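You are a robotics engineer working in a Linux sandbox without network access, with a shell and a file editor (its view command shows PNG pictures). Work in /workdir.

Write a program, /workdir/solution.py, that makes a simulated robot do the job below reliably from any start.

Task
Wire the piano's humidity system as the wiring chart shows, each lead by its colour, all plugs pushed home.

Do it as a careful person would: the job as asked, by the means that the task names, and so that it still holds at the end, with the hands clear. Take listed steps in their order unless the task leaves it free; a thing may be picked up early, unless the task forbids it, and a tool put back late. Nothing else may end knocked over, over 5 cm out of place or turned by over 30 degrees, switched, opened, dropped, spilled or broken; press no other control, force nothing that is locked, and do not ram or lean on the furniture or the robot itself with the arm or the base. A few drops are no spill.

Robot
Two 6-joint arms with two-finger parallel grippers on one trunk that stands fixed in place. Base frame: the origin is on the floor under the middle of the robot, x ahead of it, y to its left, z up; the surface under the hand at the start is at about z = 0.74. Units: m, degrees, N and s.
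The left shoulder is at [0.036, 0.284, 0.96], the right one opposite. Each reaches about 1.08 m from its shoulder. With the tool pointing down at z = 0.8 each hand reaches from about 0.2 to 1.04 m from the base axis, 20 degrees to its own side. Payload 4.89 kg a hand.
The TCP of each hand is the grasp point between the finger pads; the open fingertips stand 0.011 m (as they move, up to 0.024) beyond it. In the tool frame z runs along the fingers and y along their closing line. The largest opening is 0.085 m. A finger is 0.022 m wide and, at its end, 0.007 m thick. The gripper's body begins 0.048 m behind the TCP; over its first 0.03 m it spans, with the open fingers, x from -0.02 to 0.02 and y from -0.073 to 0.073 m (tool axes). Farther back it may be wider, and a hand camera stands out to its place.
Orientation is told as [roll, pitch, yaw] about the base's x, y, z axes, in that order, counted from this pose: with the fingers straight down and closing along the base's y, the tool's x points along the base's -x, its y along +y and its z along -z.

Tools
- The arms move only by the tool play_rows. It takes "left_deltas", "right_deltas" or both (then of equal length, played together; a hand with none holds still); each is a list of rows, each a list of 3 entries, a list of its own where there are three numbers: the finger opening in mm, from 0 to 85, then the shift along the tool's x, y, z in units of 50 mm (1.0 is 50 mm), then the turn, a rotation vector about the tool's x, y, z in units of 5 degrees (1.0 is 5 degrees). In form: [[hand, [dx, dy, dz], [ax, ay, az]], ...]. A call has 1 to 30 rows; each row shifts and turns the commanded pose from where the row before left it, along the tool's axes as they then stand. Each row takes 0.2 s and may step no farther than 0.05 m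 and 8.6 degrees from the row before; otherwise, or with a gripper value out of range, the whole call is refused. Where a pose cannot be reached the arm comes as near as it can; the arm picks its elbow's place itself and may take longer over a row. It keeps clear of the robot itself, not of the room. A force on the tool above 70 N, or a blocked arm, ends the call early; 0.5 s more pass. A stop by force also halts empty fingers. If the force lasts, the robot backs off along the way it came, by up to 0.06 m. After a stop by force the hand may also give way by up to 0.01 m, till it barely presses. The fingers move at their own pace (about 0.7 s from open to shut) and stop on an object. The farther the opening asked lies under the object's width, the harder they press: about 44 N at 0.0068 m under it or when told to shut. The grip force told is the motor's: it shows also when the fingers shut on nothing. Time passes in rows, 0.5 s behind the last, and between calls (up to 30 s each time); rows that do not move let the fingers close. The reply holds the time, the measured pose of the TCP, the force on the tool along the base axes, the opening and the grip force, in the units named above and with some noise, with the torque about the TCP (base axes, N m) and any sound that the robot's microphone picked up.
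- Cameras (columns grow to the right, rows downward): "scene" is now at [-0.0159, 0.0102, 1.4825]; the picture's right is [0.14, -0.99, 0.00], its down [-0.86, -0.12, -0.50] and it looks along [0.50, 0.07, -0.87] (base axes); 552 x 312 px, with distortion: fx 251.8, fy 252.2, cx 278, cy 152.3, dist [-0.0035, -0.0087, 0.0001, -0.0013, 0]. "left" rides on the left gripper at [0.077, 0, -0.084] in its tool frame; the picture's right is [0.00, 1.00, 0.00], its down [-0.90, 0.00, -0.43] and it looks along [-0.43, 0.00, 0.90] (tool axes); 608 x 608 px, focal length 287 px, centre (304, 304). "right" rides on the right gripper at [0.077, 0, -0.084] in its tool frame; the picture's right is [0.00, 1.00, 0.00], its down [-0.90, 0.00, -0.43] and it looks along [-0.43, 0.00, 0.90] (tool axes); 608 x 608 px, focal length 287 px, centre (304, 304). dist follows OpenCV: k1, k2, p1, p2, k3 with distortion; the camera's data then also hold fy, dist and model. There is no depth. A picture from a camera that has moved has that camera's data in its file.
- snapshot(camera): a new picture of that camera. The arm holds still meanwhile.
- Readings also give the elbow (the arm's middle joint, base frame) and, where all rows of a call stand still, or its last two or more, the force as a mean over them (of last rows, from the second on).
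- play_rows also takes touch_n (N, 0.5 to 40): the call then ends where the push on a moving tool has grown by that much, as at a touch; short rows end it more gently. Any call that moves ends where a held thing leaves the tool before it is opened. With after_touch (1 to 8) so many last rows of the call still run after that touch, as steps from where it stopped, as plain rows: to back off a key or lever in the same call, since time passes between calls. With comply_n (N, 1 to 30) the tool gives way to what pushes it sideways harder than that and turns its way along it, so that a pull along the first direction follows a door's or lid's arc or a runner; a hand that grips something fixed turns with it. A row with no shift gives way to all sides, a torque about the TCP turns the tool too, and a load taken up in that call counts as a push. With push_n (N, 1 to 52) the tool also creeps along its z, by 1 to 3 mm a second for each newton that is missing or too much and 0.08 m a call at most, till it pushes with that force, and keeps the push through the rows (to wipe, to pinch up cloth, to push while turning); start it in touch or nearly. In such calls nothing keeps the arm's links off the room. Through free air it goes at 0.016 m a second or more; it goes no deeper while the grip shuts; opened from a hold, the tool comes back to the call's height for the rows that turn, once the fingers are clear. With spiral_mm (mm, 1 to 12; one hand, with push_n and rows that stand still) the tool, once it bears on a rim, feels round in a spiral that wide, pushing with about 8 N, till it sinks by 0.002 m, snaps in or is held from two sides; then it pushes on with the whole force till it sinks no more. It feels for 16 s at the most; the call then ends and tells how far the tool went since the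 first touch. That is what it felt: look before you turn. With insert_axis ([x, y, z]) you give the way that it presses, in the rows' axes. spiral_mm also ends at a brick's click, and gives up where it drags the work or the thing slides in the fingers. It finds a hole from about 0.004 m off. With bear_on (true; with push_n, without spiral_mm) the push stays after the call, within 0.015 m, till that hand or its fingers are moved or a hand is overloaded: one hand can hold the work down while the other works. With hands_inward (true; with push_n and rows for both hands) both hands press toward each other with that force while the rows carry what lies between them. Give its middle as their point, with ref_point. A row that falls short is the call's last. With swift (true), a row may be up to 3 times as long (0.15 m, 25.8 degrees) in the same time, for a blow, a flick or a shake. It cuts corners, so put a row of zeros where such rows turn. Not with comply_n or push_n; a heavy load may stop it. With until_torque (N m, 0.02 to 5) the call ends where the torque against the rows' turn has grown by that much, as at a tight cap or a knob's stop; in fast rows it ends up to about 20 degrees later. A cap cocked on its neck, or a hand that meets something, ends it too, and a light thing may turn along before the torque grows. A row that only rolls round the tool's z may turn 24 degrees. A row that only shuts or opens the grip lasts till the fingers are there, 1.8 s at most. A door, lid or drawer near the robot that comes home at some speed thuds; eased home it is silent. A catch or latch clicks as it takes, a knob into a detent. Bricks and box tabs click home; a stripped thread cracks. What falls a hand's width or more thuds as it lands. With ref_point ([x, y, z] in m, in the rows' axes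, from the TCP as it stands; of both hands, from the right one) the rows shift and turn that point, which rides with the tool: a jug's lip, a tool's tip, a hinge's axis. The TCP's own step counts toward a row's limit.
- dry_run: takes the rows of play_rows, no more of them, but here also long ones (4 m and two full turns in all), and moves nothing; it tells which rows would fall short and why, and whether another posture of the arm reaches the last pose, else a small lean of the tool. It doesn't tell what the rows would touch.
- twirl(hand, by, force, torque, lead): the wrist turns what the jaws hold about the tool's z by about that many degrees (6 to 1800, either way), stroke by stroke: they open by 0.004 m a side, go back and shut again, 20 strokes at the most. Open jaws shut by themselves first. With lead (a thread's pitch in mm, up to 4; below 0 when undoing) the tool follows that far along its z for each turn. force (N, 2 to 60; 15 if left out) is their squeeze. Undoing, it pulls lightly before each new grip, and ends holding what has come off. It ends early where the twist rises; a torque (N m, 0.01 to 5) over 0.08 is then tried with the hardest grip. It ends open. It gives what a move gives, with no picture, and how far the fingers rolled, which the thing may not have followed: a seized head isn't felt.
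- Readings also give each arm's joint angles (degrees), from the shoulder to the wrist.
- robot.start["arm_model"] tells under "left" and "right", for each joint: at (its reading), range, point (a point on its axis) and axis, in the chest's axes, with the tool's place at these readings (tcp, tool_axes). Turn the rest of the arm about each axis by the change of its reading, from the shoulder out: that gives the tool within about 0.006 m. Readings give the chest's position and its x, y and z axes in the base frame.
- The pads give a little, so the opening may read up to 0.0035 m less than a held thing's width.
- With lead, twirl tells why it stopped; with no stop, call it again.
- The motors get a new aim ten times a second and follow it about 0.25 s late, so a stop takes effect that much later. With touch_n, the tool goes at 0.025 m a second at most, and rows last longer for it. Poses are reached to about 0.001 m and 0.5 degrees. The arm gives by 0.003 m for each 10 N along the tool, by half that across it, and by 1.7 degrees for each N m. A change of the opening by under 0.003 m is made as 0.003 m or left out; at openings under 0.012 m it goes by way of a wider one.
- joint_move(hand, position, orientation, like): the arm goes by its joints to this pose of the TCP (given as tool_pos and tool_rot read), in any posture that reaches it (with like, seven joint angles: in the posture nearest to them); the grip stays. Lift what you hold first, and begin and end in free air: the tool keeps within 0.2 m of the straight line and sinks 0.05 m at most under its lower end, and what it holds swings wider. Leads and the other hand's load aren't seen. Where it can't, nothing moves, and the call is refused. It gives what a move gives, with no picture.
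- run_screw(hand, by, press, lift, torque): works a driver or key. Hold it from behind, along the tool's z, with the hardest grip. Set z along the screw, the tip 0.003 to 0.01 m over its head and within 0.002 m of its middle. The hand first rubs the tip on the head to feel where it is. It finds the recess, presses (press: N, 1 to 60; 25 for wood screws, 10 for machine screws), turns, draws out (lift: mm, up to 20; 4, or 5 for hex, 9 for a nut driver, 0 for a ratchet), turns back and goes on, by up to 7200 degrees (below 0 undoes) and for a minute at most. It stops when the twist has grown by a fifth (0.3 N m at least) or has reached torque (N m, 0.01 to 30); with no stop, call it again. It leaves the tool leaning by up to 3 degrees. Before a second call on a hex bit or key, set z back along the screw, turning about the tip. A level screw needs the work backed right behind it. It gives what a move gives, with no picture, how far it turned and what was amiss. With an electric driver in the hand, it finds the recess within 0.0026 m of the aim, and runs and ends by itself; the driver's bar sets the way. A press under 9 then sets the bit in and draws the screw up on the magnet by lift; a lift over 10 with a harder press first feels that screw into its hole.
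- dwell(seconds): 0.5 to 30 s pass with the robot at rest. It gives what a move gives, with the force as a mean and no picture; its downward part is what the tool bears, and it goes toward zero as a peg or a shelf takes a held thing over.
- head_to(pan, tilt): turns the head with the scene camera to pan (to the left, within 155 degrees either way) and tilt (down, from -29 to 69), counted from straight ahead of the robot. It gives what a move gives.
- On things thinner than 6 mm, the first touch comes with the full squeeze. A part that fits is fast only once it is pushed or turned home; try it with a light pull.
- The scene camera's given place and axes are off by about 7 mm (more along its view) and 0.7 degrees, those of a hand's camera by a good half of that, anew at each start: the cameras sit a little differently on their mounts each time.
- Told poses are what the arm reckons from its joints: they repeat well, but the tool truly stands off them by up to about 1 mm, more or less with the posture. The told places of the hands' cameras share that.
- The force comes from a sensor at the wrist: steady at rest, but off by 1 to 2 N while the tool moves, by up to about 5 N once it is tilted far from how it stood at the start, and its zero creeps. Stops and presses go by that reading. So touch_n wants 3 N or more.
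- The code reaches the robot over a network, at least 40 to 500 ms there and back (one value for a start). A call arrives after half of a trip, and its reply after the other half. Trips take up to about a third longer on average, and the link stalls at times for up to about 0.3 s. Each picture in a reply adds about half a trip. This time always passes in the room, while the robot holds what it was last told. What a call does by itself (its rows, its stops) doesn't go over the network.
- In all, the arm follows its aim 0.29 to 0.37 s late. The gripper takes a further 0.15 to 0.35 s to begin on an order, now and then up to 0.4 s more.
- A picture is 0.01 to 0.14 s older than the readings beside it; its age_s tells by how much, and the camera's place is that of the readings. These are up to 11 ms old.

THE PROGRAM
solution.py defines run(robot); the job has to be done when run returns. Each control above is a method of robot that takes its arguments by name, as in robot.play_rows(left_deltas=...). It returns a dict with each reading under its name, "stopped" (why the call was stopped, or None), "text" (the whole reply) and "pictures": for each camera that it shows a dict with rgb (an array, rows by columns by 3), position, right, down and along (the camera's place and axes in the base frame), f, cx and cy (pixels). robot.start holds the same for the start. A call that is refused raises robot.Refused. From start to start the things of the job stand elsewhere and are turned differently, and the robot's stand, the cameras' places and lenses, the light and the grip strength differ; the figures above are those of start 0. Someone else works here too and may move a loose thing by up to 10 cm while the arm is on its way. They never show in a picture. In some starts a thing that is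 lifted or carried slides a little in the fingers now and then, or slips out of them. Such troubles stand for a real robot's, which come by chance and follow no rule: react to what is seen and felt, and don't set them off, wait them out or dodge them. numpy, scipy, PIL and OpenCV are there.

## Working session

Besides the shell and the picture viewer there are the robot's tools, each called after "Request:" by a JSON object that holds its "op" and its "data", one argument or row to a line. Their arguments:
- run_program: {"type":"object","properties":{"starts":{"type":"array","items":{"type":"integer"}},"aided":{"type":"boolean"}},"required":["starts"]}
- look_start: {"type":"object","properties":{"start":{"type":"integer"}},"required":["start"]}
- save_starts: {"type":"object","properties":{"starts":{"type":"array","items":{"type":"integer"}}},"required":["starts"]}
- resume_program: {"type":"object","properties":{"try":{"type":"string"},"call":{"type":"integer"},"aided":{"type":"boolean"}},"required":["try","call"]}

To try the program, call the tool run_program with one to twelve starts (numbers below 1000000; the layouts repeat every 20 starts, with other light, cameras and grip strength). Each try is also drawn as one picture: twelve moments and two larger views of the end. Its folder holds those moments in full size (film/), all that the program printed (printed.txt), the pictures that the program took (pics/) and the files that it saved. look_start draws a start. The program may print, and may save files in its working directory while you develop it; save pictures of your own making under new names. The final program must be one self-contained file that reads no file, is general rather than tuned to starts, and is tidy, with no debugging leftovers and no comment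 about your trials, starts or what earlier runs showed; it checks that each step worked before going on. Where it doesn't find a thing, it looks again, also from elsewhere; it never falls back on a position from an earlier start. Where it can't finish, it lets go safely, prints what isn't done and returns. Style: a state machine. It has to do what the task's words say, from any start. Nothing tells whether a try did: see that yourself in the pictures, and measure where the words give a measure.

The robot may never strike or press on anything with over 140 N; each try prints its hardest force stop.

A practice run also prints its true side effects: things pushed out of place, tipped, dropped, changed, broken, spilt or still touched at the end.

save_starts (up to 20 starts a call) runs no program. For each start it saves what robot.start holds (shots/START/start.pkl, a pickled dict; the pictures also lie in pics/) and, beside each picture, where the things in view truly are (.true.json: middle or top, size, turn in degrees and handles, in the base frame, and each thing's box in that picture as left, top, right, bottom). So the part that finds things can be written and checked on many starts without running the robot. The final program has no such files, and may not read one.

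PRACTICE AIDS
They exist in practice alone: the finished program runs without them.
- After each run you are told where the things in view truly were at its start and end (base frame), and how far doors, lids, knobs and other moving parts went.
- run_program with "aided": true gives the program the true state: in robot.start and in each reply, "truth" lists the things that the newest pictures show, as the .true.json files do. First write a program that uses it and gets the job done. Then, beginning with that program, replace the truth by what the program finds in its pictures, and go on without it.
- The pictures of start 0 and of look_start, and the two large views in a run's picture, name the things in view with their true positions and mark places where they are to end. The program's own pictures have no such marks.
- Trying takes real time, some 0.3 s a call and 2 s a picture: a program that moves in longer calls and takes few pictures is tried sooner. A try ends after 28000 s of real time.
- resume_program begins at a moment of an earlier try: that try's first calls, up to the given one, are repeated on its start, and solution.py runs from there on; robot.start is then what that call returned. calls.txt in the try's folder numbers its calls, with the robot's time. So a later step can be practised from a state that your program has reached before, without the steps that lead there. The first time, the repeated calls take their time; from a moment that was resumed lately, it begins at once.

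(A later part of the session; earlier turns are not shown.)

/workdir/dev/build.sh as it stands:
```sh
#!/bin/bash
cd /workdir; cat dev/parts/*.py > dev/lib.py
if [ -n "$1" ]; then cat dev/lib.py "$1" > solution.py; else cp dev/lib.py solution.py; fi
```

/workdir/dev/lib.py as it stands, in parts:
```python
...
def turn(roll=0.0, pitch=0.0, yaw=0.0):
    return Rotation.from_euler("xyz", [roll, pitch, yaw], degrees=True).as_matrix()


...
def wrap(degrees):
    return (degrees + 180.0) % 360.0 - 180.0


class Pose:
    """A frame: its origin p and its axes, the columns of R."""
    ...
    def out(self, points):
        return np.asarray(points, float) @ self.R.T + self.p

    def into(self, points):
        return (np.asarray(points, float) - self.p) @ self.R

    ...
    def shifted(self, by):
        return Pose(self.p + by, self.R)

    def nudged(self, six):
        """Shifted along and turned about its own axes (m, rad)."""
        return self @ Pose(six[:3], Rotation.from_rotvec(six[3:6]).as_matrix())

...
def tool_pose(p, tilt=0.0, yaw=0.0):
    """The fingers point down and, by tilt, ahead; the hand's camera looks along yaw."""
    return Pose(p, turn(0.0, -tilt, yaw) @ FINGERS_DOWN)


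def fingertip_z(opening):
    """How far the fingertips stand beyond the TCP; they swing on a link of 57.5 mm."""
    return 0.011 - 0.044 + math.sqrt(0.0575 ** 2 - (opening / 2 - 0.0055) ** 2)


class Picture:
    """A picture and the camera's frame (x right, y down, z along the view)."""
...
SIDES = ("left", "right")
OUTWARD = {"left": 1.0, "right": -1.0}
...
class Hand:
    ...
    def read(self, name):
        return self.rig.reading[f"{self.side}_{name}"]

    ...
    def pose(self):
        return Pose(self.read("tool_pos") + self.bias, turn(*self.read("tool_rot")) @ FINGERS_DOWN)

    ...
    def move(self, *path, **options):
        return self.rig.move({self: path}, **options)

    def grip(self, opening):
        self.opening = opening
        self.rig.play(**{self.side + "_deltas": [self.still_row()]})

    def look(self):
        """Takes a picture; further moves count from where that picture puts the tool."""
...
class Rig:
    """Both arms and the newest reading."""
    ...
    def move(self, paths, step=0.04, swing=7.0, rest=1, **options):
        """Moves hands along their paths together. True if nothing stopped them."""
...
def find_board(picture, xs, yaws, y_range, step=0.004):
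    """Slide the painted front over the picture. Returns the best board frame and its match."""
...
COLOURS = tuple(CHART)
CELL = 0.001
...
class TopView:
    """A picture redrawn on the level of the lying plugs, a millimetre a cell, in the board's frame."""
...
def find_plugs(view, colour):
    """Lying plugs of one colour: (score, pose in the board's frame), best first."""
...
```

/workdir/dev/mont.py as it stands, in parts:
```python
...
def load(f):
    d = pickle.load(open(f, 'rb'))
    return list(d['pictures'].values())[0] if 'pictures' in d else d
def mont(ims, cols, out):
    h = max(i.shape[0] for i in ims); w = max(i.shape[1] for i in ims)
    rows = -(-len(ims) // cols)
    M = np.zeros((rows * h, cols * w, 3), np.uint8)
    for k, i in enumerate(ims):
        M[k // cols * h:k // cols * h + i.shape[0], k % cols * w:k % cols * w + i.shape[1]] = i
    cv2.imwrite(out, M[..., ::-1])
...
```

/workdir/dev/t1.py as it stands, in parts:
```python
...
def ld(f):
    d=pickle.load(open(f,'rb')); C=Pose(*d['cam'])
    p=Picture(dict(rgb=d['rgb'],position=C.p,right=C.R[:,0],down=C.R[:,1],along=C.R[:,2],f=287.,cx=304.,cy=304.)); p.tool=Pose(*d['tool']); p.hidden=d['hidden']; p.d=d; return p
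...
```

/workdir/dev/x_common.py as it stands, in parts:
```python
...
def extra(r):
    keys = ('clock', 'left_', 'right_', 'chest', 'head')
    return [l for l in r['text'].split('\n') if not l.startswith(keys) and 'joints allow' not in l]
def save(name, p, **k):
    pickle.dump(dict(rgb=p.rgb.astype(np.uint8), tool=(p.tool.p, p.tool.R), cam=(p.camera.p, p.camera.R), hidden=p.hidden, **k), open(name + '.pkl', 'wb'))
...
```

```bash
cd /workdir && cat dev/x_common.py dev/x_ins.py dev/x_sv.py dev/t1.py dev/mont.py dev/mm.py
```

```text
import pickle
def extra(r):
    keys = ('clock', 'left_', 'right_', 'chest', 'head')
    return [l for l in r['text'].split('\n') if not l.startswith(keys) and 'joints allow' not in l]
def save(name, p, **k):
    pickle.dump(dict(rgb=p.rgb.astype(np.uint8), tool=(p.tool.p, p.tool.R), cam=(p.camera.p, p.camera.R), hidden=p.hidden, **k), open(name + '.pkl', 'wb'))
def setup(robot, sides=SIDES):
    rig = Rig(robot)
    board, m = find_board(Picture(robot.start['pictures']['scene']), np.arange(0.45, 0.75, 0.01), [0.0], (-0.4, 0.4), 0.005)
    rig.park = {s: tool_pose([0.42, OUTWARD[s] * 0.42, 1.02]) for s in SIDES}
    rig.move({h: [rig.park[s]] for s, h in rig.hands.items()})
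    for s in sides:
        h = rig.hands[s]
        h.move(board @ tool_pose([-0.10, 0, 0.2], 20))
        p = h.look(); pics = [p]
        b, m = find_board(p, board.p[0] + np.arange(-0.05, 0.05, 0.003), [0.0], (board.p[1] - 0.05, board.p[1] + 0.05), 0.003)
        for x, y, z, t, yaw in [(-0.05, 0.09, 0.13, 15, -20), (-0.07, 0, 0.11, 10, 0), (-0.05, -0.09, 0.13, 15, 20)]:
            h.move(b @ tool_pose([x, y, z], t, yaw)); pics.append(h.look())
        h.mount, h.board = calibrate(pics, h.width, b)
        print(s, h.board.p.round(4), h.board.yaw)
        h.move(board @ tool_pose([-0.12, 0, 0.2], 10), rig.park[s])
    return rig
def true_plug(rig, colour, side):
    ts = [t for t in rig.reading['truth'] if t['name'] == colour + ' plug']
    t = max(ts, key=lambda t: OUTWARD[side] * t['centre'][1])
    return Pose(t['centre'], turn(yaw=t['yaw'] + 90)).nudged([{'yellow': -0.005, 'white': -0.0045}.get(colour, -0.003), 0, 0, 0, 0, 0])

import pickle
def extra(r):
    keys = ('clock', 'left_', 'right_', 'chest', 'head')
    return [l for l in r['text'].split('\n') if not l.startswith(keys) and 'joints allow' not in l]
def save(name, p, **k):
    pickle.dump(dict(rgb=p.rgb.astype(np.uint8), tool=(p.tool.p, p.tool.R), cam=(p.camera.p, p.camera.R), hidden=p.hidden, **k), open(name + '.pkl', 'wb'))
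def setup(robot, sides=SIDES):
    rig = Rig(robot)
    board, m = find_board(Picture(robot.start['pictures']['scene']), np.arange(0.45, 0.75, 0.01), [0.0], (-0.4, 0.4), 0.005)
    rig.park = {s: tool_pose([0.42, OUTWARD[s] * 0.42, 1.02]) for s in SIDES}
    rig.move({h: [rig.park[s]] for s, h in rig.hands.items()})
    for s in sides:
        h = rig.hands[s]
        h.move(board @ tool_pose([-0.10, 0, 0.2], 20))
        p = h.look(); pics = [p]
        b, m = find_board(p, board.p[0] + np.arange(-0.05, 0.05, 0.003), [0.0], (board.p[1] - 0.05, board.p[1] + 0.05), 0.003)
        for x, y, z, t, yaw in [(-0.05, 0.09, 0.13, 15, -20), (-0.07, 0, 0.11, 10, 0), (-0.05, -0.09, 0.13, 15, 20)]:
            h.move(b @ tool_pose([x, y, z], t, yaw)); pics.append(h.look())
        h.mount, h.board = calibrate(pics, h.width, b)
        print(s, h.board.p.round(4), h.board.yaw)
        h.move(board @ tool_pose([-0.12, 0, 0.2], 10), rig.park[s])
    return rig
def true_plug(rig, colour, side):
    ts = [t for t in rig.reading['truth'] if t['name'] == colour + ' plug']
    t = max(ts, key=lambda t: OUTWARD[side] * t['centre'][1])
    return Pose(t['centre'], turn(yaw=t['yaw'] + 90)).nudged([{'yellow': -0.005, 'white': -0.0045}.get(colour, -0.003), 0, 0, 0, 0, 0])
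def run(robot):
    rig = setup(robot, ['left'])
    h = rig.hands['left']; B = h.board
    G = tool_pose([-0.003, 0, 0], 15).nudged([0, 0, -0.0222, 0, 0, 0])
    def show(tag):
        q = B.inverse() @ h.pose @ G.inverse()
        print(tag, 'gap %.1f' % (-(q.p[0] + 0.014) * 1000), 'yz', ((q.p[1:] - [SOCKET_Y[name], SOCKET_Z]) * 1000).round(1), 'F', h.force, 'w', h.width, 't', rig.reading['clock'], extra(rig.reading) or '')
    for colour, name, pin, off, spiral in [('white', '1', 0.012, (0, 0), 0), ('yellow', '5', 0.014, (0, 0), 0), ('red', '4', 0.010, (0, 0), 0), ('blue', '3', 0.010, (0.002, -0.0025), 5), ('black', '2', 0.01, (0, 0), 5)]:
        print('=====', colour)
        h.move(B @ tool_pose([-0.13, 0.15, 0.22])); h.look()
        rig.reading['truth'] = robot.snapshot(camera='scene')['truth']
        P = true_plug(rig, colour, 'left'); P.p[2] = B.p[2] + 0.007
        h.opening = 0.026
        h.move((P @ G).shifted(0.08 * UP), (P @ G).shifted(0.02 * UP)); save(colour + '0', h.look())
        h.move(P @ G, step=0.003, touch_n=5)
        h.grip(0); save(colour + '1', h.look()); print('w', h.width, h.pose.p - (P @ G).p)
        h.move((P @ G).shifted(0.06 * UP))
        def at(gap): return B @ Pose([-0.014 - gap, SOCKET_Y[name] + off[0], SOCKET_Z + off[1]], np.eye(3)) @ G
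        h.move(at(0.07).shifted(0.03 * UP), at(0.045), at(0.028), step=0.025)
        p = h.look(); save(colour + '2', p)
        print('socket', find_socket(p, B, name))
        h.move(at(pin + 0.004), step=0.008); show('near'); h.aim = h.pose
        h.move(at(pin + 0.001), step=0.008); show('near')
        if spiral:
            rig.play(left_deltas=[h.still_row()] * 5, push_n=28, spiral_mm=spiral, insert_axis=(B.R[:, 0] @ h.aim.R).tolist()); show('spiral')
            h.aim = h.pose
            h.move(h.aim.shifted([-0.002, 0, 0])); show('back')
        else:
            for i in range(14):
                h.move(at(pin - 0.0015 * i), rest=0); show(i)
                if h.force[0] < -32 or 'heard' in rig.reading['text']: break
        for i in range(8):
            if h.force[0] > -2: break
            h.move(h.aim.shifted([h.force[0] * 0.00025, 0, 0])); show('back')
        h.grip(0.022)
        h.move(h.aim.shifted(0.06 * UP)); save(colour + '3', h.look())
        print([t for t in robot.snapshot(camera='left')['truth'] if t['name'] == colour + ' plug'])

import pickle
def extra(r):
    keys = ('clock', 'left_', 'right_', 'chest', 'head')
    return [l for l in r['text'].split('\n') if not l.startswith(keys) and 'joints allow' not in l]
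def save(name, p, **k):
    pickle.dump(dict(rgb=p.rgb.astype(np.uint8), tool=(p.tool.p, p.tool.R), cam=(p.camera.p, p.camera.R), hidden=p.hidden, **k), open(name + '.pkl', 'wb'))
def setup(robot, sides=SIDES):
    rig = Rig(robot)
    board, m = find_board(Picture(robot.start['pictures']['scene']), np.arange(0.45, 0.75, 0.01), [0.0], (-0.4, 0.4), 0.005)
    rig.park = {s: tool_pose([0.42, OUTWARD[s] * 0.42, 1.02]) for s in SIDES}
    rig.move({h: [rig.park[s]] for s, h in rig.hands.items()})
    for s in sides:
        h = rig.hands[s]
        h.move(board @ tool_pose([-0.10, 0, 0.2], 20))
        p = h.look(); pics = [p]
        b, m = find_board(p, board.p[0] + np.arange(-0.05, 0.05, 0.003), [0.0], (board.p[1] - 0.05, board.p[1] + 0.05), 0.003)
        for x, y, z, t, yaw in [(-0.05, 0.09, 0.13, 15, -20), (-0.07, 0, 0.11, 10, 0), (-0.05, -0.09, 0.13, 15, 20)]:
            h.move(b @ tool_pose([x, y, z], t, yaw)); pics.append(h.look())
        h.mount, h.board = calibrate(pics, h.width, b)
        print(s, h.board.p.round(4), h.board.yaw)
        h.move(board @ tool_pose([-0.12, 0, 0.2], 10), rig.park[s])
    return rig
def true_plug(rig, colour, side):
    ts = [t for t in rig.reading['truth'] if t['name'] == colour + ' plug']
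    t = max(ts, key=lambda t: OUTWARD[side] * t['centre'][1])
    return Pose(t['centre'], turn(yaw=t['yaw'] + 90)).nudged([{'yellow': -0.005, 'white': -0.0045}.get(colour, -0.003), 0, 0, 0, 0, 0])
def run(robot):
    rig = setup(robot)
    L, R = rig.hands['left'], rig.hands['right']
    rig.move({h: [h.board @ tool_pose([-0.115, 0.02 + OUTWARD[s] * 0.17, 0.215])] for s, h in rig.hands.items()})
    truth = robot.snapshot(camera='scene')['truth']
    for s, h in rig.hands.items():
        save('sv_' + s, h.look(), board=(h.board.p, h.board.R), truth=truth)
import sys,pickle; sys.path.insert(0,'dev')
from lib import *
from mont import mont
def ld(f):
    d=pickle.load(open(f,'rb')); C=Pose(*d['cam'])
    p=Picture(dict(rgb=d['rgb'],position=C.p,right=C.R[:,0],down=C.R[:,1],along=C.R[:,2],f=287.,cx=304.,cy=304.)); p.tool=Pose(*d['tool']); p.hidden=d['hidden']; p.d=d; return p
if __name__=='__main__':
  outs=[]
  D=pickle.load(open('runs/006_start1/cal.pkl','rb'))
  for k,c,yaw in [('white3',(0.517,-0.154),-176),('white3',(0.562,0.393),1),('yellow3',(0.531,-0.038),-175),('yellow3',(0.571,-0.039),-179),('white0',(0.415,0.249),-1),('yellow0',(0.562,0.393),1),('red0',(0.491,0.387),5),('red0',(0.489,0.273),4),('black0',(0.394,0.313),-11)]:
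    p=ld(f'runs/007_start1/{k}.pkl')
    A,B=np.meshgrid(np.arange(-0.04,0.04,0.0002),np.arange(0.02,-0.02,-0.0002))
    im,_=p.sample(Pose([*c,0.7474],turn(yaw=yaw+90)).out(np.stack([A,B,A*0],-1)))
    im=(255*(im/255)**0.7).astype(np.uint8)
    for i in range(0,400,25): im[:8 if i%50 else 16,i]=255
    outs.append(im)
  p=ld('runs/007_start1/black2.pkl'); im=p.rgb.astype(np.uint8).copy(); im[p.hidden>0]=im[p.hidden>0]//2+np.array([60,0,0],np.uint8)
  mont(outs,3,'v/m.png'); a=cv2.imread('v/m.png'); cv2.imwrite('v/m.png',np.hstack([a,im[::-1,::-1,::-1][:600]]))
import sys, pickle, numpy as np, cv2
def load(f):
    d = pickle.load(open(f, 'rb'))
    return list(d['pictures'].values())[0] if 'pictures' in d else d
def mont(ims, cols, out):
    h = max(i.shape[0] for i in ims); w = max(i.shape[1] for i in ims)
    rows = -(-len(ims) // cols)
    M = np.zeros((rows * h, cols * w, 3), np.uint8)
    for k, i in enumerate(ims):
        M[k // cols * h:k // cols * h + i.shape[0], k % cols * w:k % cols * w + i.shape[1]] = i
    cv2.imwrite(out, M[..., ::-1])
if __name__ == '__main__':
    mont([load(f)['rgb'][::-1, ::-1] for f in sys.argv[3:]], int(sys.argv[2]), sys.argv[1])
import sys,pickle; sys.path.insert(0,'/workdir/dev')
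from mont import *
mont([load(f)['rgb'][::-1,::-1] for f in sys.argv[2:]],int(sys.argv[1]),'/workdir/v/m.png')
```

```bash
cd /workdir && dev/build.sh dev/x_sv.py && cat > dev/t6.py <<'EOF'
import sys,glob,time; sys.path.insert(0,'dev')
from t1 import *
outs=[]
for s in map(int,sys.argv[1:]):
    ims=[]
    for side in SIDES:
        p=ld(f'runs/008_start{s}/sv_{side}.pkl'); B=Pose(*p.d['board'])
        t0=time.time(); v=TopView(p,B)
        im=np.clip(v.rgb*1.3,0,255).astype(np.uint8).copy(); im[~v.seen]//=3
        for c in COLOURS:
            tr=[t for t in p.d['truth'] if t['name']==c+' plug']
            for sc,P in find_plugs(v,c):
                best=min(tr,key=lambda t:np.linalg.norm(B.into(t['centre'])[:2]-P.p[:2]))
                d=P.into(B.into(best['centre']))
                print(s,side,c,'%.2f'%sc,P.p[:2].round(3),round(P.yaw),'err',(d*1000).round(1),round(wrap(best['yaw']+90-P.yaw-B.yaw)))
                a=((P.p[:2]-v.origin)/CELL)[::-1]; b=((P.out([0.03,0,0])[:2]-v.origin)/CELL)[::-1]
                cv2.arrowedLine(im,tuple(a.astype(int)),tuple(b.astype(int)),(0,255,0),1)
        print(time.time()-t0)
        ims.append(im[::-1,::-1])
    outs+=ims
mont(outs,2,'v/m.png')
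EOF
python3 dev/t6.py 4 5 6 7
```

```text
4 left white 1.00 [-0.213  0.167] 84 err [-4.2 -1.7 -0.5] 4
4 left white 0.96 [-0.221  0.399] 180 err [ -9.3 236.3  -0.5] -92
4 left white 0.93 [-0.217  0.439] 24 err [-107.6 -254.6   -0.5] 64
4 left black 1.00 [-0.219  0.385] 180 err [-17.1 134.3  -0.5] -91
4 left black 0.93 [-0.29   0.141] -78 err [-89.  109.   -0.5] 167
4 left black 0.69 [-0.186  0.387] 18 err [ -57.3 -124.7   -0.5] 71
4 left black 0.68 [-0.132  0.388] 12 err [ -96.9 -119.7   -0.5] 77
4 left blue 0.99 [-0.151  0.221] 90 err [-1.2 -1.1 -0.5] 3
4 left red 1.00 [-0.092  0.203] 108 err [-0.4 -1.1 -0.5] -1
4 left yellow 1.00 [-0.058 -0.108] -84 err [-0.9  1.  -0.5] 1
4 left yellow 1.00 [-0.085  0.321] 90 err [ 3.  -0.9 -0.5] 2
1.6269276142120361
4 right white 1.00 [-0.223 -0.27 ] -96 err [-0.9  2.  -0.3] 5
4 right black 1.00 [-0.302 -0.085] 84 err [ -83.3 -100.2   -0.3] -175
4 right black 0.95 [-0.209 -0.178] -90 err [ 0.3 -2.  -0.3] -1
4 right black 0.69 [-0.206  0.117] 84 err [132.2  11.4  -0.3] 5
4 right blue 1.00 [-0.052 -0.195] -78 err [ 1.1 -0.3 -0.3] 1
4 right red 1.00 [-0.115 -0.217] -84 err [-0.8  0.1 -0.3] -2
4 right yellow 1.00 [-0.059 -0.106] -84 err [ 2.1 -0.3 -0.3] 1
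1.0562098026275635
5 left white 1.00 [-0.237  0.184] 84 err [2.7 1.2 0.1] 4
5 left white 0.94 [-0.216  0.401] -18 err [ 4.530e+01 -2.104e+02  1.000e-01] 106
5 left white 0.84 [-0.217  0.443] 30 err [-1.462e+02 -2.114e+02  1.000e-01] 58
5 left black 1.00 [-0.208 -0.063] -108 err [ 2.8 -1.4  0.1] 0
5 left black 1.00 [-0.218  0.386] 180 err [-1.423e+02  4.540e+01  1.000e-01] -107
5 left black 0.88 [-0.292  0.104] 84 err [-1.597e+02 -9.900e+01  1.000e-01] 168
5 left black 0.84 [-0.292  0.08 ] -84 err [1.529e+02 6.610e+01 1.000e-01] -24
5 left blue 0.99 [-0.142  0.19 ] 84 err [-0.4  0.9  0.1] 1
5 left red 1.00 [-0.13   0.228] 102 err [-0.3 -0.1  0.1] 0
5 left yellow 1.00 [-0.032  0.183] 84 err [2.5 1.2 0.1] 3
1.2928473949432373
5 right white 1.00 [-0.254 -0.247] -96 err [-3.7  2.1 -0.1] 4
5 right black 0.88 [-0.209 -0.068] -108 err [-3.1 -1.5 -0.1] 0
5 right black 0.85 [-0.291 -0.128] 84 err [ 71.6 -74.5  -0.1] 168
5 right black 0.73 [-0.289 -0.151] 66 err [ 1.113e+02 -3.750e+01 -1.000e-01] -174
5 right blue 1.00 [-0.184 -0.238] -96 err [-3.4  0.1 -0.1] 0
5 right red 1.00 [-0.109 -0.199] -90 err [-2.4  0.5 -0.1] 0
5 right yellow 1.00 [-0.056 -0.244] -96 err [ 0.6  0.5 -0.1] 3
5 right yellow 1.00 [-0.033  0.181] 84 err [ 5.4 -0.1 -0.1] 3
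1.254002332687378
6 left white 1.00 [-0.254  0.212] 96 err [ 0.2 -3.7 -0.3] -4
6 left white 0.96 [-0.224  0.401] 174 err [  6.5 190.1  -0.3] -82
6 left white 0.86 [-0.218  0.439] 30 err [-141.2 -179.9   -0.3] 62
6 left white 0.82 [-0.151  0.399] 12 err [-136.  -161.7   -0.3] 80
6 left black 0.99 [-0.221  0.384] 180 err [-137.6   78.4   -0.3] -84
6 left black 0.78 [-0.29   0.149] 78 err [ 196.2 -169.5   -0.3] 18
6 left black 0.77 [-0.294  0.093] -78 err [-164.2  250.2   -0.3] 174
6 left blue 0.96 [-0.179  0.294] 90 err [-1.4 -1.6 -0.3] 2
6 left red 0.94 [-0.036  0.169] 90 err [ 5.7  0.4 -0.3] 1
6 left yellow 0.82 [-0.02   0.177] 72 err [ 4.  -0.4 -0.3] 2
1.4370861053466797
6 right white 1.00 [-0.24  -0.221] -96 err [-2.5  4.8  0.2] 8
6 right black 0.79 [-0.293 -0.148] -84 err [-1.600e+00  2.473e+02  2.000e-01] -1
6 right black 0.79 [-0.054 -0.123] -90 err [-2.4  6.8  0.2] 5
6 right black 0.78 [-0.292 -0.073] 84 err [-2.170e+01 -2.484e+02  2.000e-01] -169
6 right blue 0.96 [-0.161 -0.136] -84 err [0.1 1.8 0.2] -4
6 right red 0.99 [-0.036  0.176] 90 err [-1.6 -1.1  0.2] 1
6 right red 0.99 [-0.042 -0.255] -90 err [-1.4  4.1  0.2] -2
6 right yellow 0.94 [-0.072 -0.245] -90 err [0.6 4.1 0.2] 0
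6 right yellow 0.94 [-0.019  0.179] 72 err [ 2.  -1.5  0.2] 2
1.4191029071807861
7 left white 1.00 [-0.23   0.164] 96 err [ 0.6 -3.2 -0.7] -4
7 left white 0.88 [-0.151  0.4  ] 18 err [-144.8 -200.1   -0.7] 74
7 left white 0.72 [-0.216  0.4  ] 162 err [-62.3 226.9  -0.7] -70
7 left black 0.99 [-0.222  0.386] 180 err [ -5.2 141.   -0.7] -87
7 left black 0.94 [-0.291  0.171] 108 err [ 47.4 -93.4  -0.7] -15
7 left black 0.70 [-0.125  0.384] -12 err [ -60.9 -155.1   -0.7] 105
7 left black 0.70 [-0.143  0.388] 12 err [-102.  -124.6   -0.7] 81
7 left blue 0.97 [-0.159  0.169] 96 err [-0.1 -0.1 -0.7] 0
7 left red 1.00 [-0.039 -0.119] -108 err [-1.6  2.4 -0.7] -1
7 left red 0.96 [-0.042  0.303] 90 err [-0.2 -2.2 -0.7] -2
7 left yellow 0.89 [-0.028  0.181] 96 err [ 4.7 -0.6 -0.7] 1
1.3431980609893799
7 right white 1.00 [-0.212 -0.269] -84 err [-2.2  0.7  0.1] -4
7 right black 0.93 [-0.292 -0.104] 54 err [-8.400e+00 -1.241e+02  1.000e-01] -141
7 right black 0.88 [-0.197 -0.183] -90 err [0.7 0.5 0.1] 3
7 right blue 1.00 [-0.113 -0.258] -84 err [-0.3  0.5  0.1] 0
7 right blue 0.68 [-0.158  0.151] 96 err [16.4 -0.1  0.1] 0
7 right red 1.00 [-0.038 -0.118] -108 err [1.1 1.9 0.1] -1
7 right red 0.63 [-0.035  0.16 ] -78 err [-1.394e+02  2.380e+01  1.000e-01] 166
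7 right red 0.57 [-0.035  0.111] 114 err [ 1.762e+02 -7.220e+01  1.000e-01] -26
7 right yellow 1.00 [-0.058 -0.242] -90 err [2.7 1.5 0.1] -2
7 right yellow 0.99 [-0.03   0.184] 96 err [ 0.2 -1.4  0.1] 1
1.4438297748565674
```

View /workdir/v/m.png

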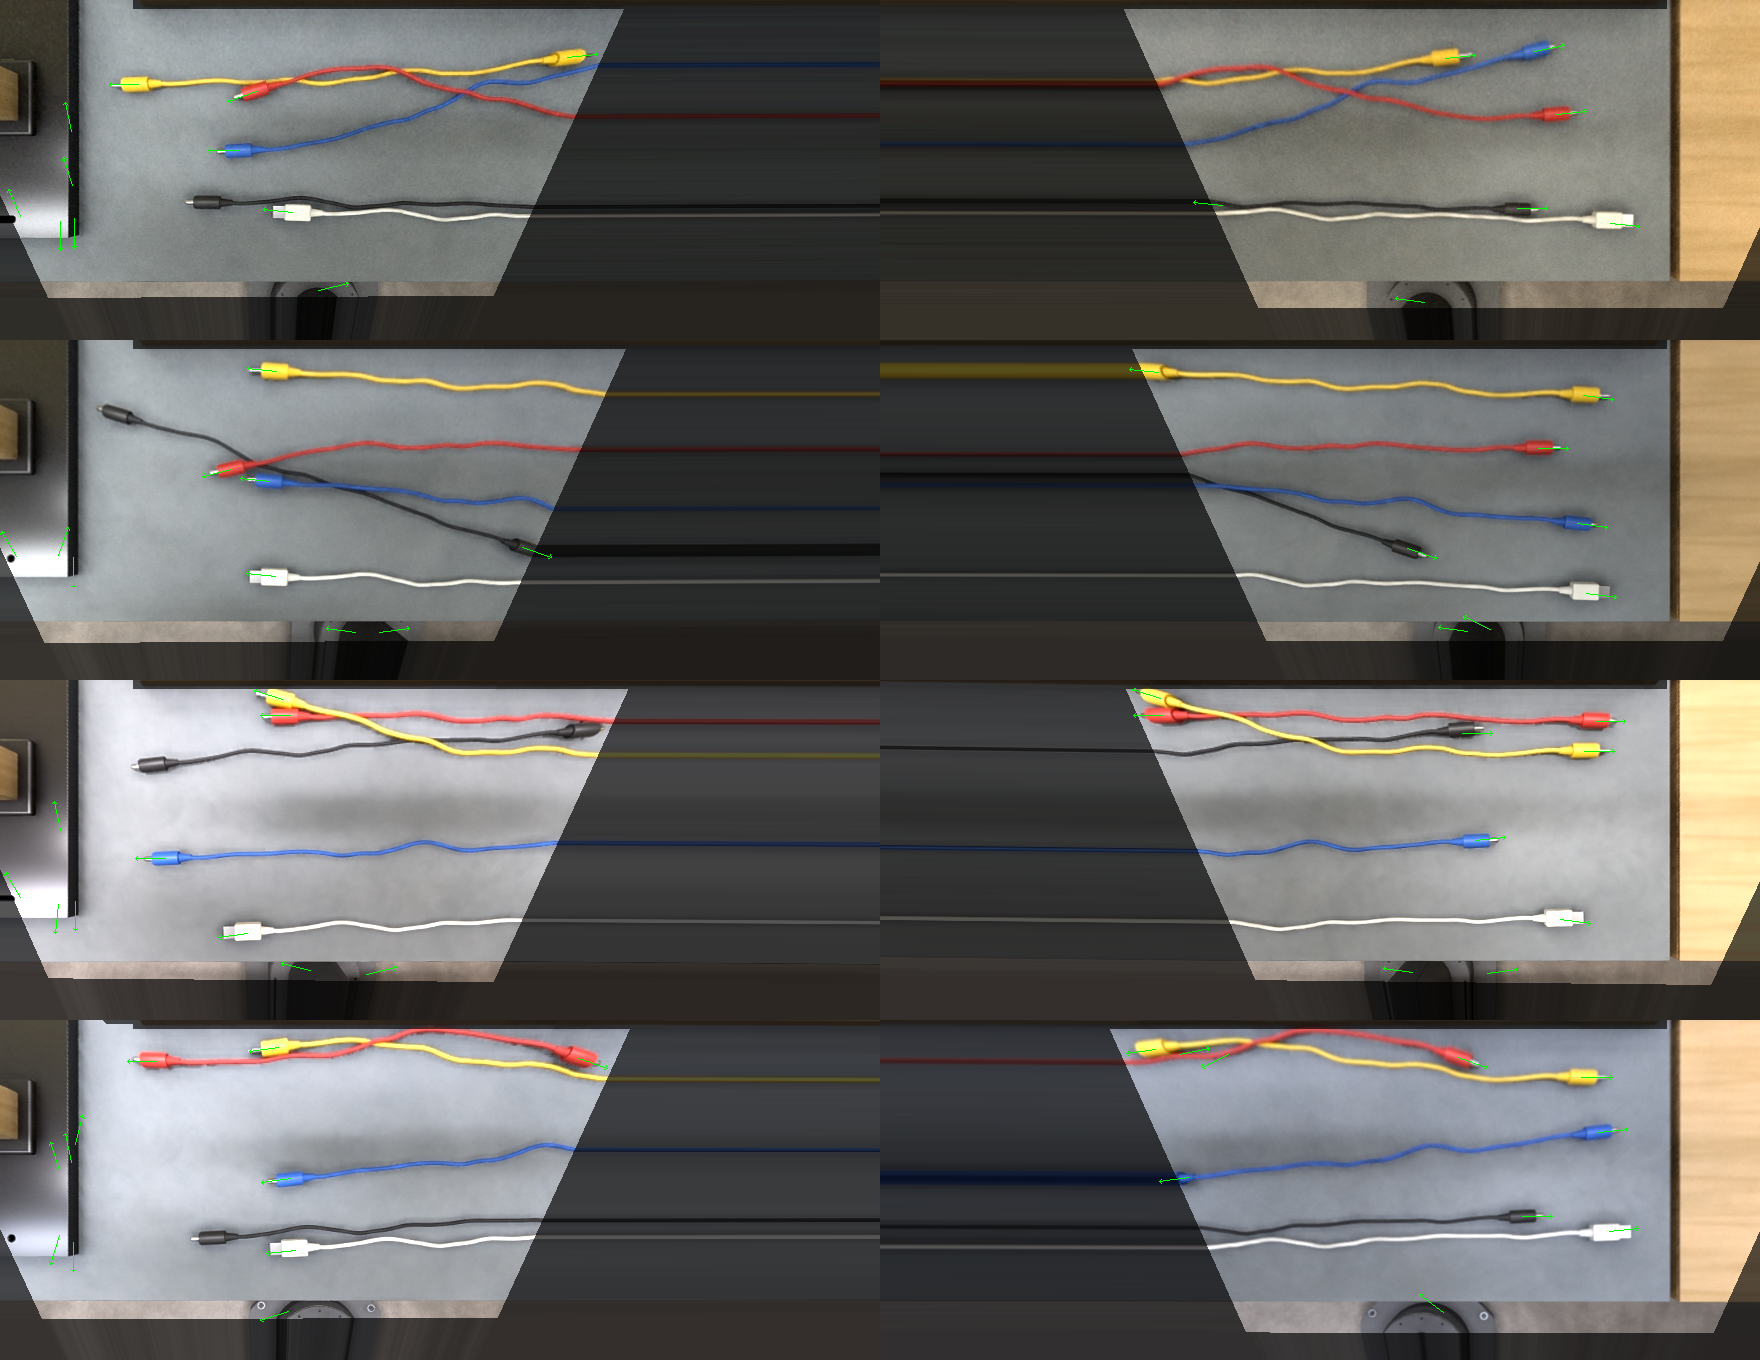

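```bash
cd /workdir && ls shots/0 shots/0/pics && python3 - <<'EOF'
import json,glob,numpy as np
for s in range(20):
    T={}
    for f in glob.glob(f'shots/{s}/pics/*.true.json'):
        d=json.load(open(f)); d=d if isinstance(d,list) else d.get('things',d)
        for t in d: T[(t['name'],tuple(np.round(t.get('centre',t.get('top',[0])),3)))]=t
    if s==0: print(sorted(set(k[0] for k in T)))
    so=[t for k,t in T.items() if k[0].lower().startswith('socket 3') or k[0]=='3 socket' or '3' in k[0]]
    if s==0: print(so)
    o=np.array(so[0].get('centre'))
    out=[]
    for c in ['white','black','blue','red','yellow']:
        ps=sorted([t for k,t in T.items() if k[0]==c+' plug'],key=lambda t:-t['centre'][1])
        out.append(c[:3]+' '+' '.join('(%d,%d,%d)'%((t['centre'][0]-o[0])*1000,(t['centre'][1]-o[1])*1000,(t['yaw']+90+180)%360-180) for t in ps))
    print(s,o.round(3),' | '.join(out))
EOF
```

```text
shots/0:
pics
start.pkl

shots/0/pics:
000_left.json
000_left.png
000_left.true.json
000_right.json
000_right.png
000_right.true.json
000_scene.json
000_scene.png
000_scene.true.json
['black lead', 'black plug', 'blue lead', 'blue plug', 'felt buffer', 'red lead', 'red plug', 'white lead', 'white plug', 'yellow lead', 'yellow plug']
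[]Traceback (most recent call last):
  File "<stdin>", line 10, in <module>
IndexError: list index out of range
```

```bash
cd /workdir && cat shots/0/pics/000_scene.true.json | head -c 2500; echo; cat dev/base.py | head -50; grep -n "socket" dev/t*.py | head
```

```text
{"time_s": 0.0, "things": [{"name": "black lead", "centre": [0.455, 0.086, 0.744], "corners": [[0.406, 0.271, 0.747], [0.496, -0.1, 0.747], [0.496, -0.1, 0.747], [0.406, 0.271, 0.747]], "top_z": 0.747, "box": [224, 136, 334, 146]}, {"name": "black plug", "centre": [0.401, 0.293, 0.747], "size": [0.014, 0.014, 0.048], "yaw": 13.0, "tilt": 90, "foot_top_z": [0.739, 0.755], "box": [210, 143, 224, 148]}, {"name": "black plug", "centre": [0.497, -0.122, 0.747], "size": [0.014, 0.014, 0.048], "yaw": -177.0, "tilt": 90, "foot_top_z": [0.739, 0.755], "box": [334, 135, 347, 140]}, {"name": "red lead", "centre": [0.42, -0.038, 0.743], "corners": [[0.415, 0.154, 0.747], [0.425, -0.23, 0.747], [0.425, -0.23, 0.747], [0.415, 0.154, 0.747]], "top_z": 0.747, "box": [259, 147, 372, 160]}, {"name": "red plug", "centre": [0.414, 0.176, 0.747], "size": [0.014, 0.014, 0.048], "yaw": 1.0, "tilt": 90, "foot_top_z": [0.74, 0.754], "box": [245, 144, 259, 149]}, {"name": "red plug", "centre": [0.425, -0.252, 0.747], "size": [0.014, 0.014, 0.048], "yaw": -178.0, "tilt": 90, "foot_top_z": [0.74, 0.754], "box": [372, 158, 387, 163]}, {"name": "white lead", "centre": [0.288, 0.006, 0.743], "corners": [[0.291, 0.198, 0.747], [0.284, -0.186, 0.747], [0.284, -0.186, 0.747], [0.291, 0.198, 0.747]], "top_z": 0.747, "box": [237, 178, 359, 199]}, {"name": "white plug", "centre": [0.292, 0.221, 0.747], "size": [0.016, 0.014, 0.051], "yaw": -1.0, "tilt": 90, "foot_top_z": [0.74, 0.754], "box": [221, 174, 237, 181]}, {"name": "white plug",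 "centre": [0.284, -0.21, 0.747], "size": [0.016, 0.014, 0.051], "yaw": 179.0, "tilt": 90, "foot_top_z": [0.74, 0.754], "box": [359, 196, 377, 203]}, {"name": "yellow lead", "centre": [0.466, -0.039, 0.743], "corners": [[0.455, -0.225, 0.747], [0.455, -0.225, 0.747], [0.486, 0.147, 0.747], [0.486, 0.147, 0.747]], "top_z": 0.747, "box": [264, 129, 371, 156]}, {"name": "yellow plug", "centre": [0.48, 0.17, 0.747], "size": [0.014, 0.014, 0.052], "yaw": 14.0, "tilt": 90, "foot_top_z": [0.74, 0.754], "box": [249, 129, 264, 133]}, {"name": "yellow plug", "centre": [0.462, -0.247, 0.747], "size": [0.014, 0.014, 0.052], "yaw": -162.0, "tilt": 90, "foot_top_z": [0.74, 0.754], "box": [370, 148, 385, 153]}, {"name": "blue lead", "centre": [0.376, -0.055, 0.743], "corners": [[0.371, 0.137, 0.747], [0.382, -0.247, 0.747], [0.382, -0.247, 0.747], [0.371, 0.137, 0.747]], "top_z": 0.747, "box": [261, 159, 378, 173]}, {"name": "blue plug", "centre": [0.37, 0.159, 0.747], "size
import time, math, pickle
import numpy as np, cv2
from scipy.spatial.transform import Rotation as Rot
R0 = np.diag([-1.0, 1.0, -1.0])
def rpy(roll, pitch, yaw):
    return Rot.from_euler('xyz', [roll, pitch, yaw], degrees=True).as_matrix() @ R0
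def pose(r, h):
    return np.array(r[h + '_tool_pos']), rpy(*r[h + '_tool_rot'])
def rows_to(p0, Ra, p1, Rb, w, step=0.04, turn=7.0):
    rv = Rot.from_matrix(Ra.T @ Rb).as_rotvec()
    n = max(1, math.ceil(np.linalg.norm(p1 - p0) / step), math.ceil(np.degrees(np.linalg.norm(rv)) / turn))
    rows = []
    for i in range(n):
        Ri = Ra @ Rot.from_rotvec(rv * i / n).as_matrix()
        rows.append([w, list(Ri.T @ (p1 - p0) / n / 0.05), list(np.degrees(rv) / n / 5)])
    return rows
def extra(r):
    keys = ('clock', 'left_', 'right_', 'chest', 'head')
    return [l for l in r['text'].split('\n') if not l.startswith(keys) and 'joints allow' not in l]
class Bot:
    def __init__(s, robot):
        s.robot = robot; s.r = robot.start; s.w = {'left': 85, 'right': 85}; s.n = 0
        s.cmd = {h: pose(s.r, h) for h in s.w}
    def show(s, h, tag=''):
        print(tag, h[0], s.r[h + '_tool_pos'], s.r[h + '_tool_rot'], 'F', s.r[h + '_contact_force'], 'w', s.r[h + '_width'], s.r[h + '_grip_force'], 't', s.r['clock'], extra(s.r) or '')
    def go(s, h, p, R, w=None, step=0.04, turn=7.0, quiet=True, **k):
        if w is not None: s.w[h] = w
        rows = rows_to(*s.cmd[h], np.array(p, float), R, s.w[h], step, turn)
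        s.cmd[h] = (np.array(p, float), R)
        for i in range(0, len(rows), 30):
            s.r = s.robot.play_rows(**{h + '_deltas': rows[i:i + 30]}, **k)
            if not quiet or extra(s.r): s.show(h, str(np.round(p, 4)))
            if s.r['stopped']:
                s.cmd[h] = pose(s.r, h)
                break
        return s.r
    def grip(s, h, w):
        s.w[h] = w
        s.r = s.robot.play_rows(**{h + '_deltas': [[w, [0, 0, 0], [0, 0, 0]]]})
    def snap(s, h, name):
        r = s.robot.snapshot(camera=h)
        r['state'] = {k: v for k, v in s.r.items() if k != 'pictures'}
        pickle.dump(r, open(name + '.pkl', 'wb'))
        return r
dev/t4.py:20:        obs=[socket_pixels(p,b0,0.015) for p in pics]
dev/t4.py:34:                at=find_socket(p,b,n)
dev/t5.py:27:        obs=[socket_pixels(p,b0,0.015) for p in pics]
```

```bash
cd /workdir && python3 - <<'EOF'
import json,glob,numpy as np,pickle,sys
sys.path.insert(0,'dev')
from lib import *
boards={}
for s in range(20):
    T={}
    for f in glob.glob(f'shots/{s}/pics/*.true.json'):
        for t in json.load(open(f))['things']: T[(t['name'],tuple(np.round(t.get('centre',t.get('top',[0])),3)))]=t
    st=pickle.load(open(f'shots/{s}/start.pkl','rb'))
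    b,m=find_board(Picture(st['pictures']['scene']), np.arange(0.45, 0.75, 0.01), [0.0], (-0.4, 0.4), 0.005)
    fb=sorted([t['centre'] for k,t in T.items() if k[0]=='felt buffer'])
    o=b.p.copy(); o[0]=min([0.535,0.585,0.635],key=lambda x:abs(x-o[0]))
    out=[]
    for c in ['white','black','blue','red','yellow']:
        ps=sorted([t for k,t in T.items() if k[0]==c+' plug'],key=lambda t:-t['centre'][1])
        out.append(c[:3]+' '+' '.join('(%d,%d,%d)'%((o[0]-t['centre'][0])*1000,(t['centre'][1]-o[1])*1000,(t['yaw']+90+180)%360-180) for t in ps))
    print(s,o[:2].round(3),' | '.join(out))
EOF
```

```text
0 [ 0.535 -0.065] whi (243,285,89) (251,-145,-91) | bla (134,357,103) (38,-57,-87) | blu (165,223,92) (153,-203,-88) | red (121,240,91) (110,-187,-88) | yel (55,234,104) (73,-182,-72)
1 [0.635 0.11 ] whi (220,138,89) (242,-291,-93) | bla (241,202,79) (213,-219,-90) | blu (146,162,94) (118,-264,-86) | red (144,276,95) (103,-148,-85) | yel (72,282,91) (64,-149,-89)
2 [ 0.585 -0.04 ] whi (230,247,90) (231,-183,-90) | bla (141,290,90) (108,-134,-75) | blu (158,147,93) (137,-279,-87) | red (107,304,99) (40,-117,-81) | yel (28,188,85) (64,-242,-95)
3 [0.635 0.115] whi (253,154,87) (239,-276,-86) | bla (297,308,98) (232,-114,-81) | blu (199,141,98) (138,-281,-82) | red (166,290,100) (81,-128,-81) | yel (126,223,96) (82,-206,-83)
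4 [ 0.585 -0.05 ] whi (212,167,88) (220,-263,-91) | bla (202,255,89) (210,-172,-91) | blu (150,224,93) (51,-190,-77) | red (91,207,107) (114,-210,-86) | yel (84,328,92) (58,-102,-83)
5 [0.535 0.095] whi (238,195,88) (252,-235,-92) | bla (76,349,73) (210,-56,-108) | blu (143,198,85) (184,-226,-96) | red (130,236,102) (109,-188,-90) | yel (33,194,87) (56,-236,-93)
6 [ 0.535 -0.035] whi (252,201,92) (239,-229,-88) | bla (85,294,96) (51,-131,-85) | blu (179,281,92) (163,-146,-88) | red (38,163,91) (42,-264,-92) | yel (20,169,74) (72,-256,-90)
7 [ 0.635 -0.045] whi (228,164,92) (213,-265,-88) | bla (219,244,93) (198,-182,-87) | blu (161,168,96) (113,-256,-84) | red (42,302,88) (38,-118,-109) | yel (30,185,97) (58,-243,-92)
8 [0.585 0.11 ] whi (254,186,93) (236,-243,-87) | bla (232,293,97) (179,-131,-83) | blu (143,171,87) (164,-255,-93) | red (117,251,90) (119,-176,-90) | yel (65,266,93) (39,-164,-87)
9 [0.635 0.045] whi (243,273,89) (248,-157,-91) | bla (189,221,90) (190,-205,-90) | blu (47,264,90) (45,-162,-90) | red (121,235,91) (111,-191,-89) | yel (88,236,92) (75,-195,-88)
10 [ 0.535 -0.105] whi (239,254,91) (234,-176,-89) | bla (151,311,85) (157,-114,-82) | blu (176,201,78) (201,-223,-94) | red (97,322,90) (100,-104,-90) | yel (39,255,89) (50,-176,-91)
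11 [ 0.535 -0.095] whi (141,317,79) (251,-97,-101) | bla (216,154,88) (215,-272,-90) | blu (98,210,83) (140,-214,-96) | red (77,130,79) (29,-287,-89) | yel (45,249,85) (95,-179,-96)
12 [0.585 0.065] whi (242,240,89) (253,-190,-91) | bla (202,280,90) (206,-146,-90) | blu (170,127,99) (105,-295,-81) | red (45,132,93) (24,-294,-87) | yel (72,267,94) (43,-163,-86)
13 [ 0.535 -0.095] whi (221,159,90) (221,-271,-90) | bla (217,252,93) (195,-174,-87) | blu (148,128,100) (71,-291,-77) | red (115,326,90) (24,-80,-56) | yel (33,224,84) (35,-201,-73)
14 [0.635 0.04 ] whi (231,227,88) (243,-202,-92) | bla (118,323,72) (194,-92,-87) | blu (25,75,27) (195,-279,-96) | red (188,302,90) (110,-114,-85) | yel (88,210,96) (45,-219,-84)
15 [0.635 0.1  ] whi (292,205,91) (288,-225,-89) | bla (210,291,103) (99,-120,-77) | blu (218,216,88) (229,-210,-92) | red (145,242,95) (173,-181,-87) | yel (92,173,84) (136,-256,-96)
16 [ 0.535 -0.04 ] whi (258,153,90) (260,-277,-90) | bla (140,289,81) (204,-133,-99) | blu (166,177,96) (118,-246,-84) | red (24,303,76) (124,-111,-101) | yel (42,167,91) (34,-264,-89)
17 [ 0.585 -0.035] whi (250,204,90) (254,-226,-90) | bla (212,157,93) (190,-269,-87) | blu (17,165,77) (129,-244,-96) | red (109,126,89) (37,-291,-85) | yel (66,262,86) (118,-151,-127)
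18 [ 0.535 -0.085] whi (226,144,90) (226,-286,-90) | bla (104,280,75) (213,-133,-105) | blu (163,127,92) (154,-300,-89) | red (40,299,81) (107,-122,-99) | yel (74,183,94) (79,-247,-91)
19 [0.535 0.07 ] whi (247,128,96) (203,-300,-84) | bla (118,278,80) (183,-140,-87) | blu (168,145,88) (125,-279,-84) | red (115,216,88) (121,-210,-89) | yel (39,262,84) (83,-167,-96)
```

```bash
cd /workdir && python3 dev/t1.py
```

```text
(no output)
```

View /workdir/v/m.png

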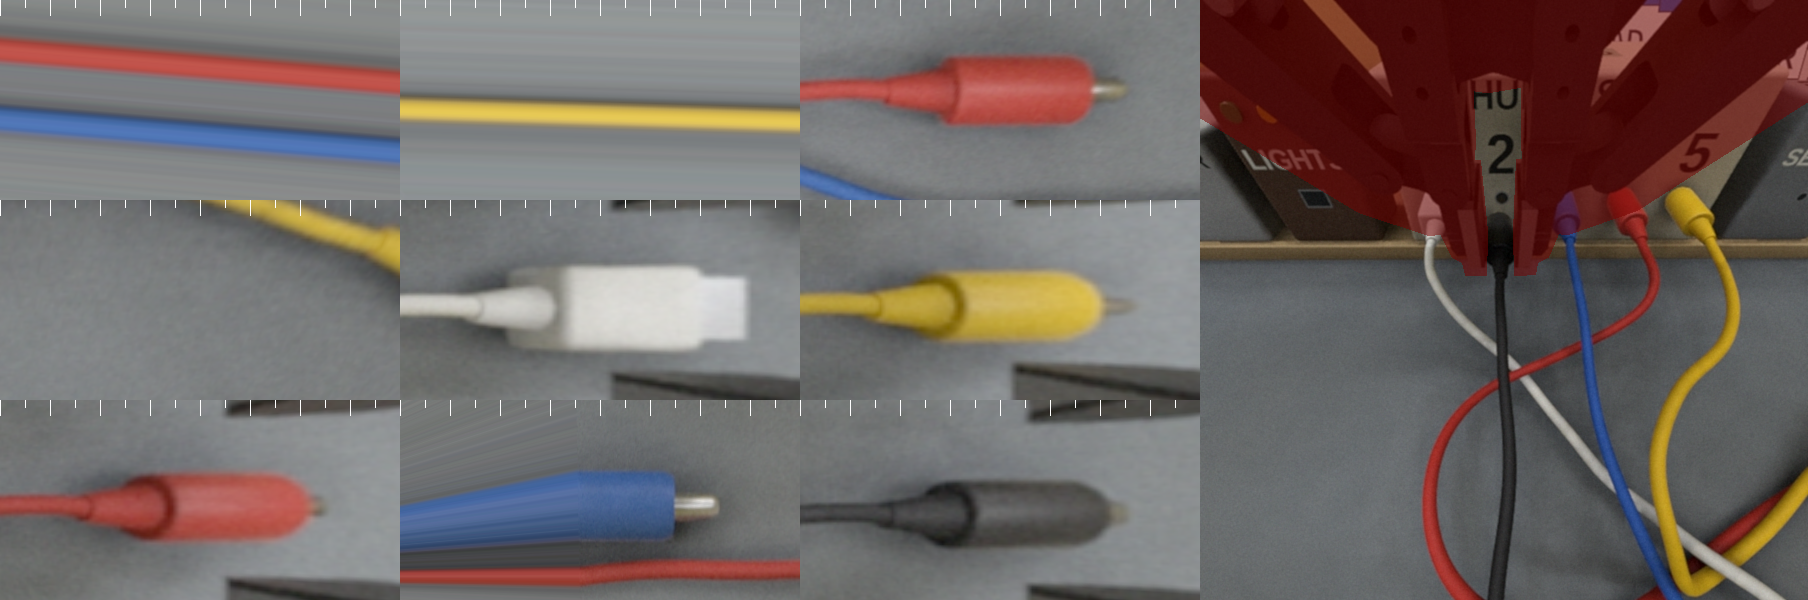

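```bash
cd /workdir && cat > dev/x_pinch.py <<'EOF'
def run(robot):
    rig = Rig(robot)
    board, m = find_board(Picture(robot.start['pictures']['scene']), np.arange(0.45, 0.75, 0.01), [0.0], (-0.4, 0.4), 0.005)
    park = {s: tool_pose([0.42, OUTWARD[s] * 0.42, 1.02]) for s in SIDES}
    rig.move({h: [park[s]] for s, h in rig.hands.items()})
    def plugs():
        return [t for t in robot.snapshot(camera='scene')['truth'] if t['name'].endswith(' plug')]
    for n, dist in enumerate([0.0045, 0.003, 0.0055]):
        t = max(plugs(), key=lambda t: t['centre'][0])
        side = 'left' if t['centre'][1] > board.p[1] else 'right'
        h = rig.hands[side]
        P = Pose(t['centre'], turn(yaw=t['yaw'] + 90)).nudged([{'yellow plug': -0.002}.get(t['name'], 0), 0, 0, 0, 0, 0])
        yaw = (P.yaw - 90 + 90) % 180 - 90
        G = tool_pose(P.p, 20, yaw).nudged([0, 0, -fingertip_z(0.028) - dist, 0, 0, 0])
        print('==', t, 'dist', dist)
        h.opening = 0.042
        h.move(G.shifted([-0.03, 0, 0.14]), G.shifted([-0.005, 0, 0.03])); save(f'a{n}', h.look())
        ok = h.move(G, step=0.004, touch_n=5); print('down', ok, h.force, (h.pose.p - G.p).round(4))
        h.grip(0.0); print('w', h.width, h.force, h.read('grip_force')); save(f'b{n}', h.look())
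        ok = h.move(h.aim.shifted([-0.003, 0, 0.015]), G.shifted([-0.07, 0, 0.015]), G.shifted([-0.07, 0, 0.003]), step=0.015)
        print('moved', ok, h.width, h.force, extra(rig.reading)); save(f'c{n}', h.look())
        h.grip(0.042)
        h.move(h.aim.shifted([0, 0, 0.03])); save(f'd{n}', h.look())
        h.move(h.aim.shifted([0, 0, 0.15]), park[side])
        print([u for u in plugs() if u['name'] == t['name']])
EOF
cat dev/x_common.py dev/x_pinch.py > /tmp/x.py && dev/build.sh /tmp/x.py
```

```text
(no output)
```

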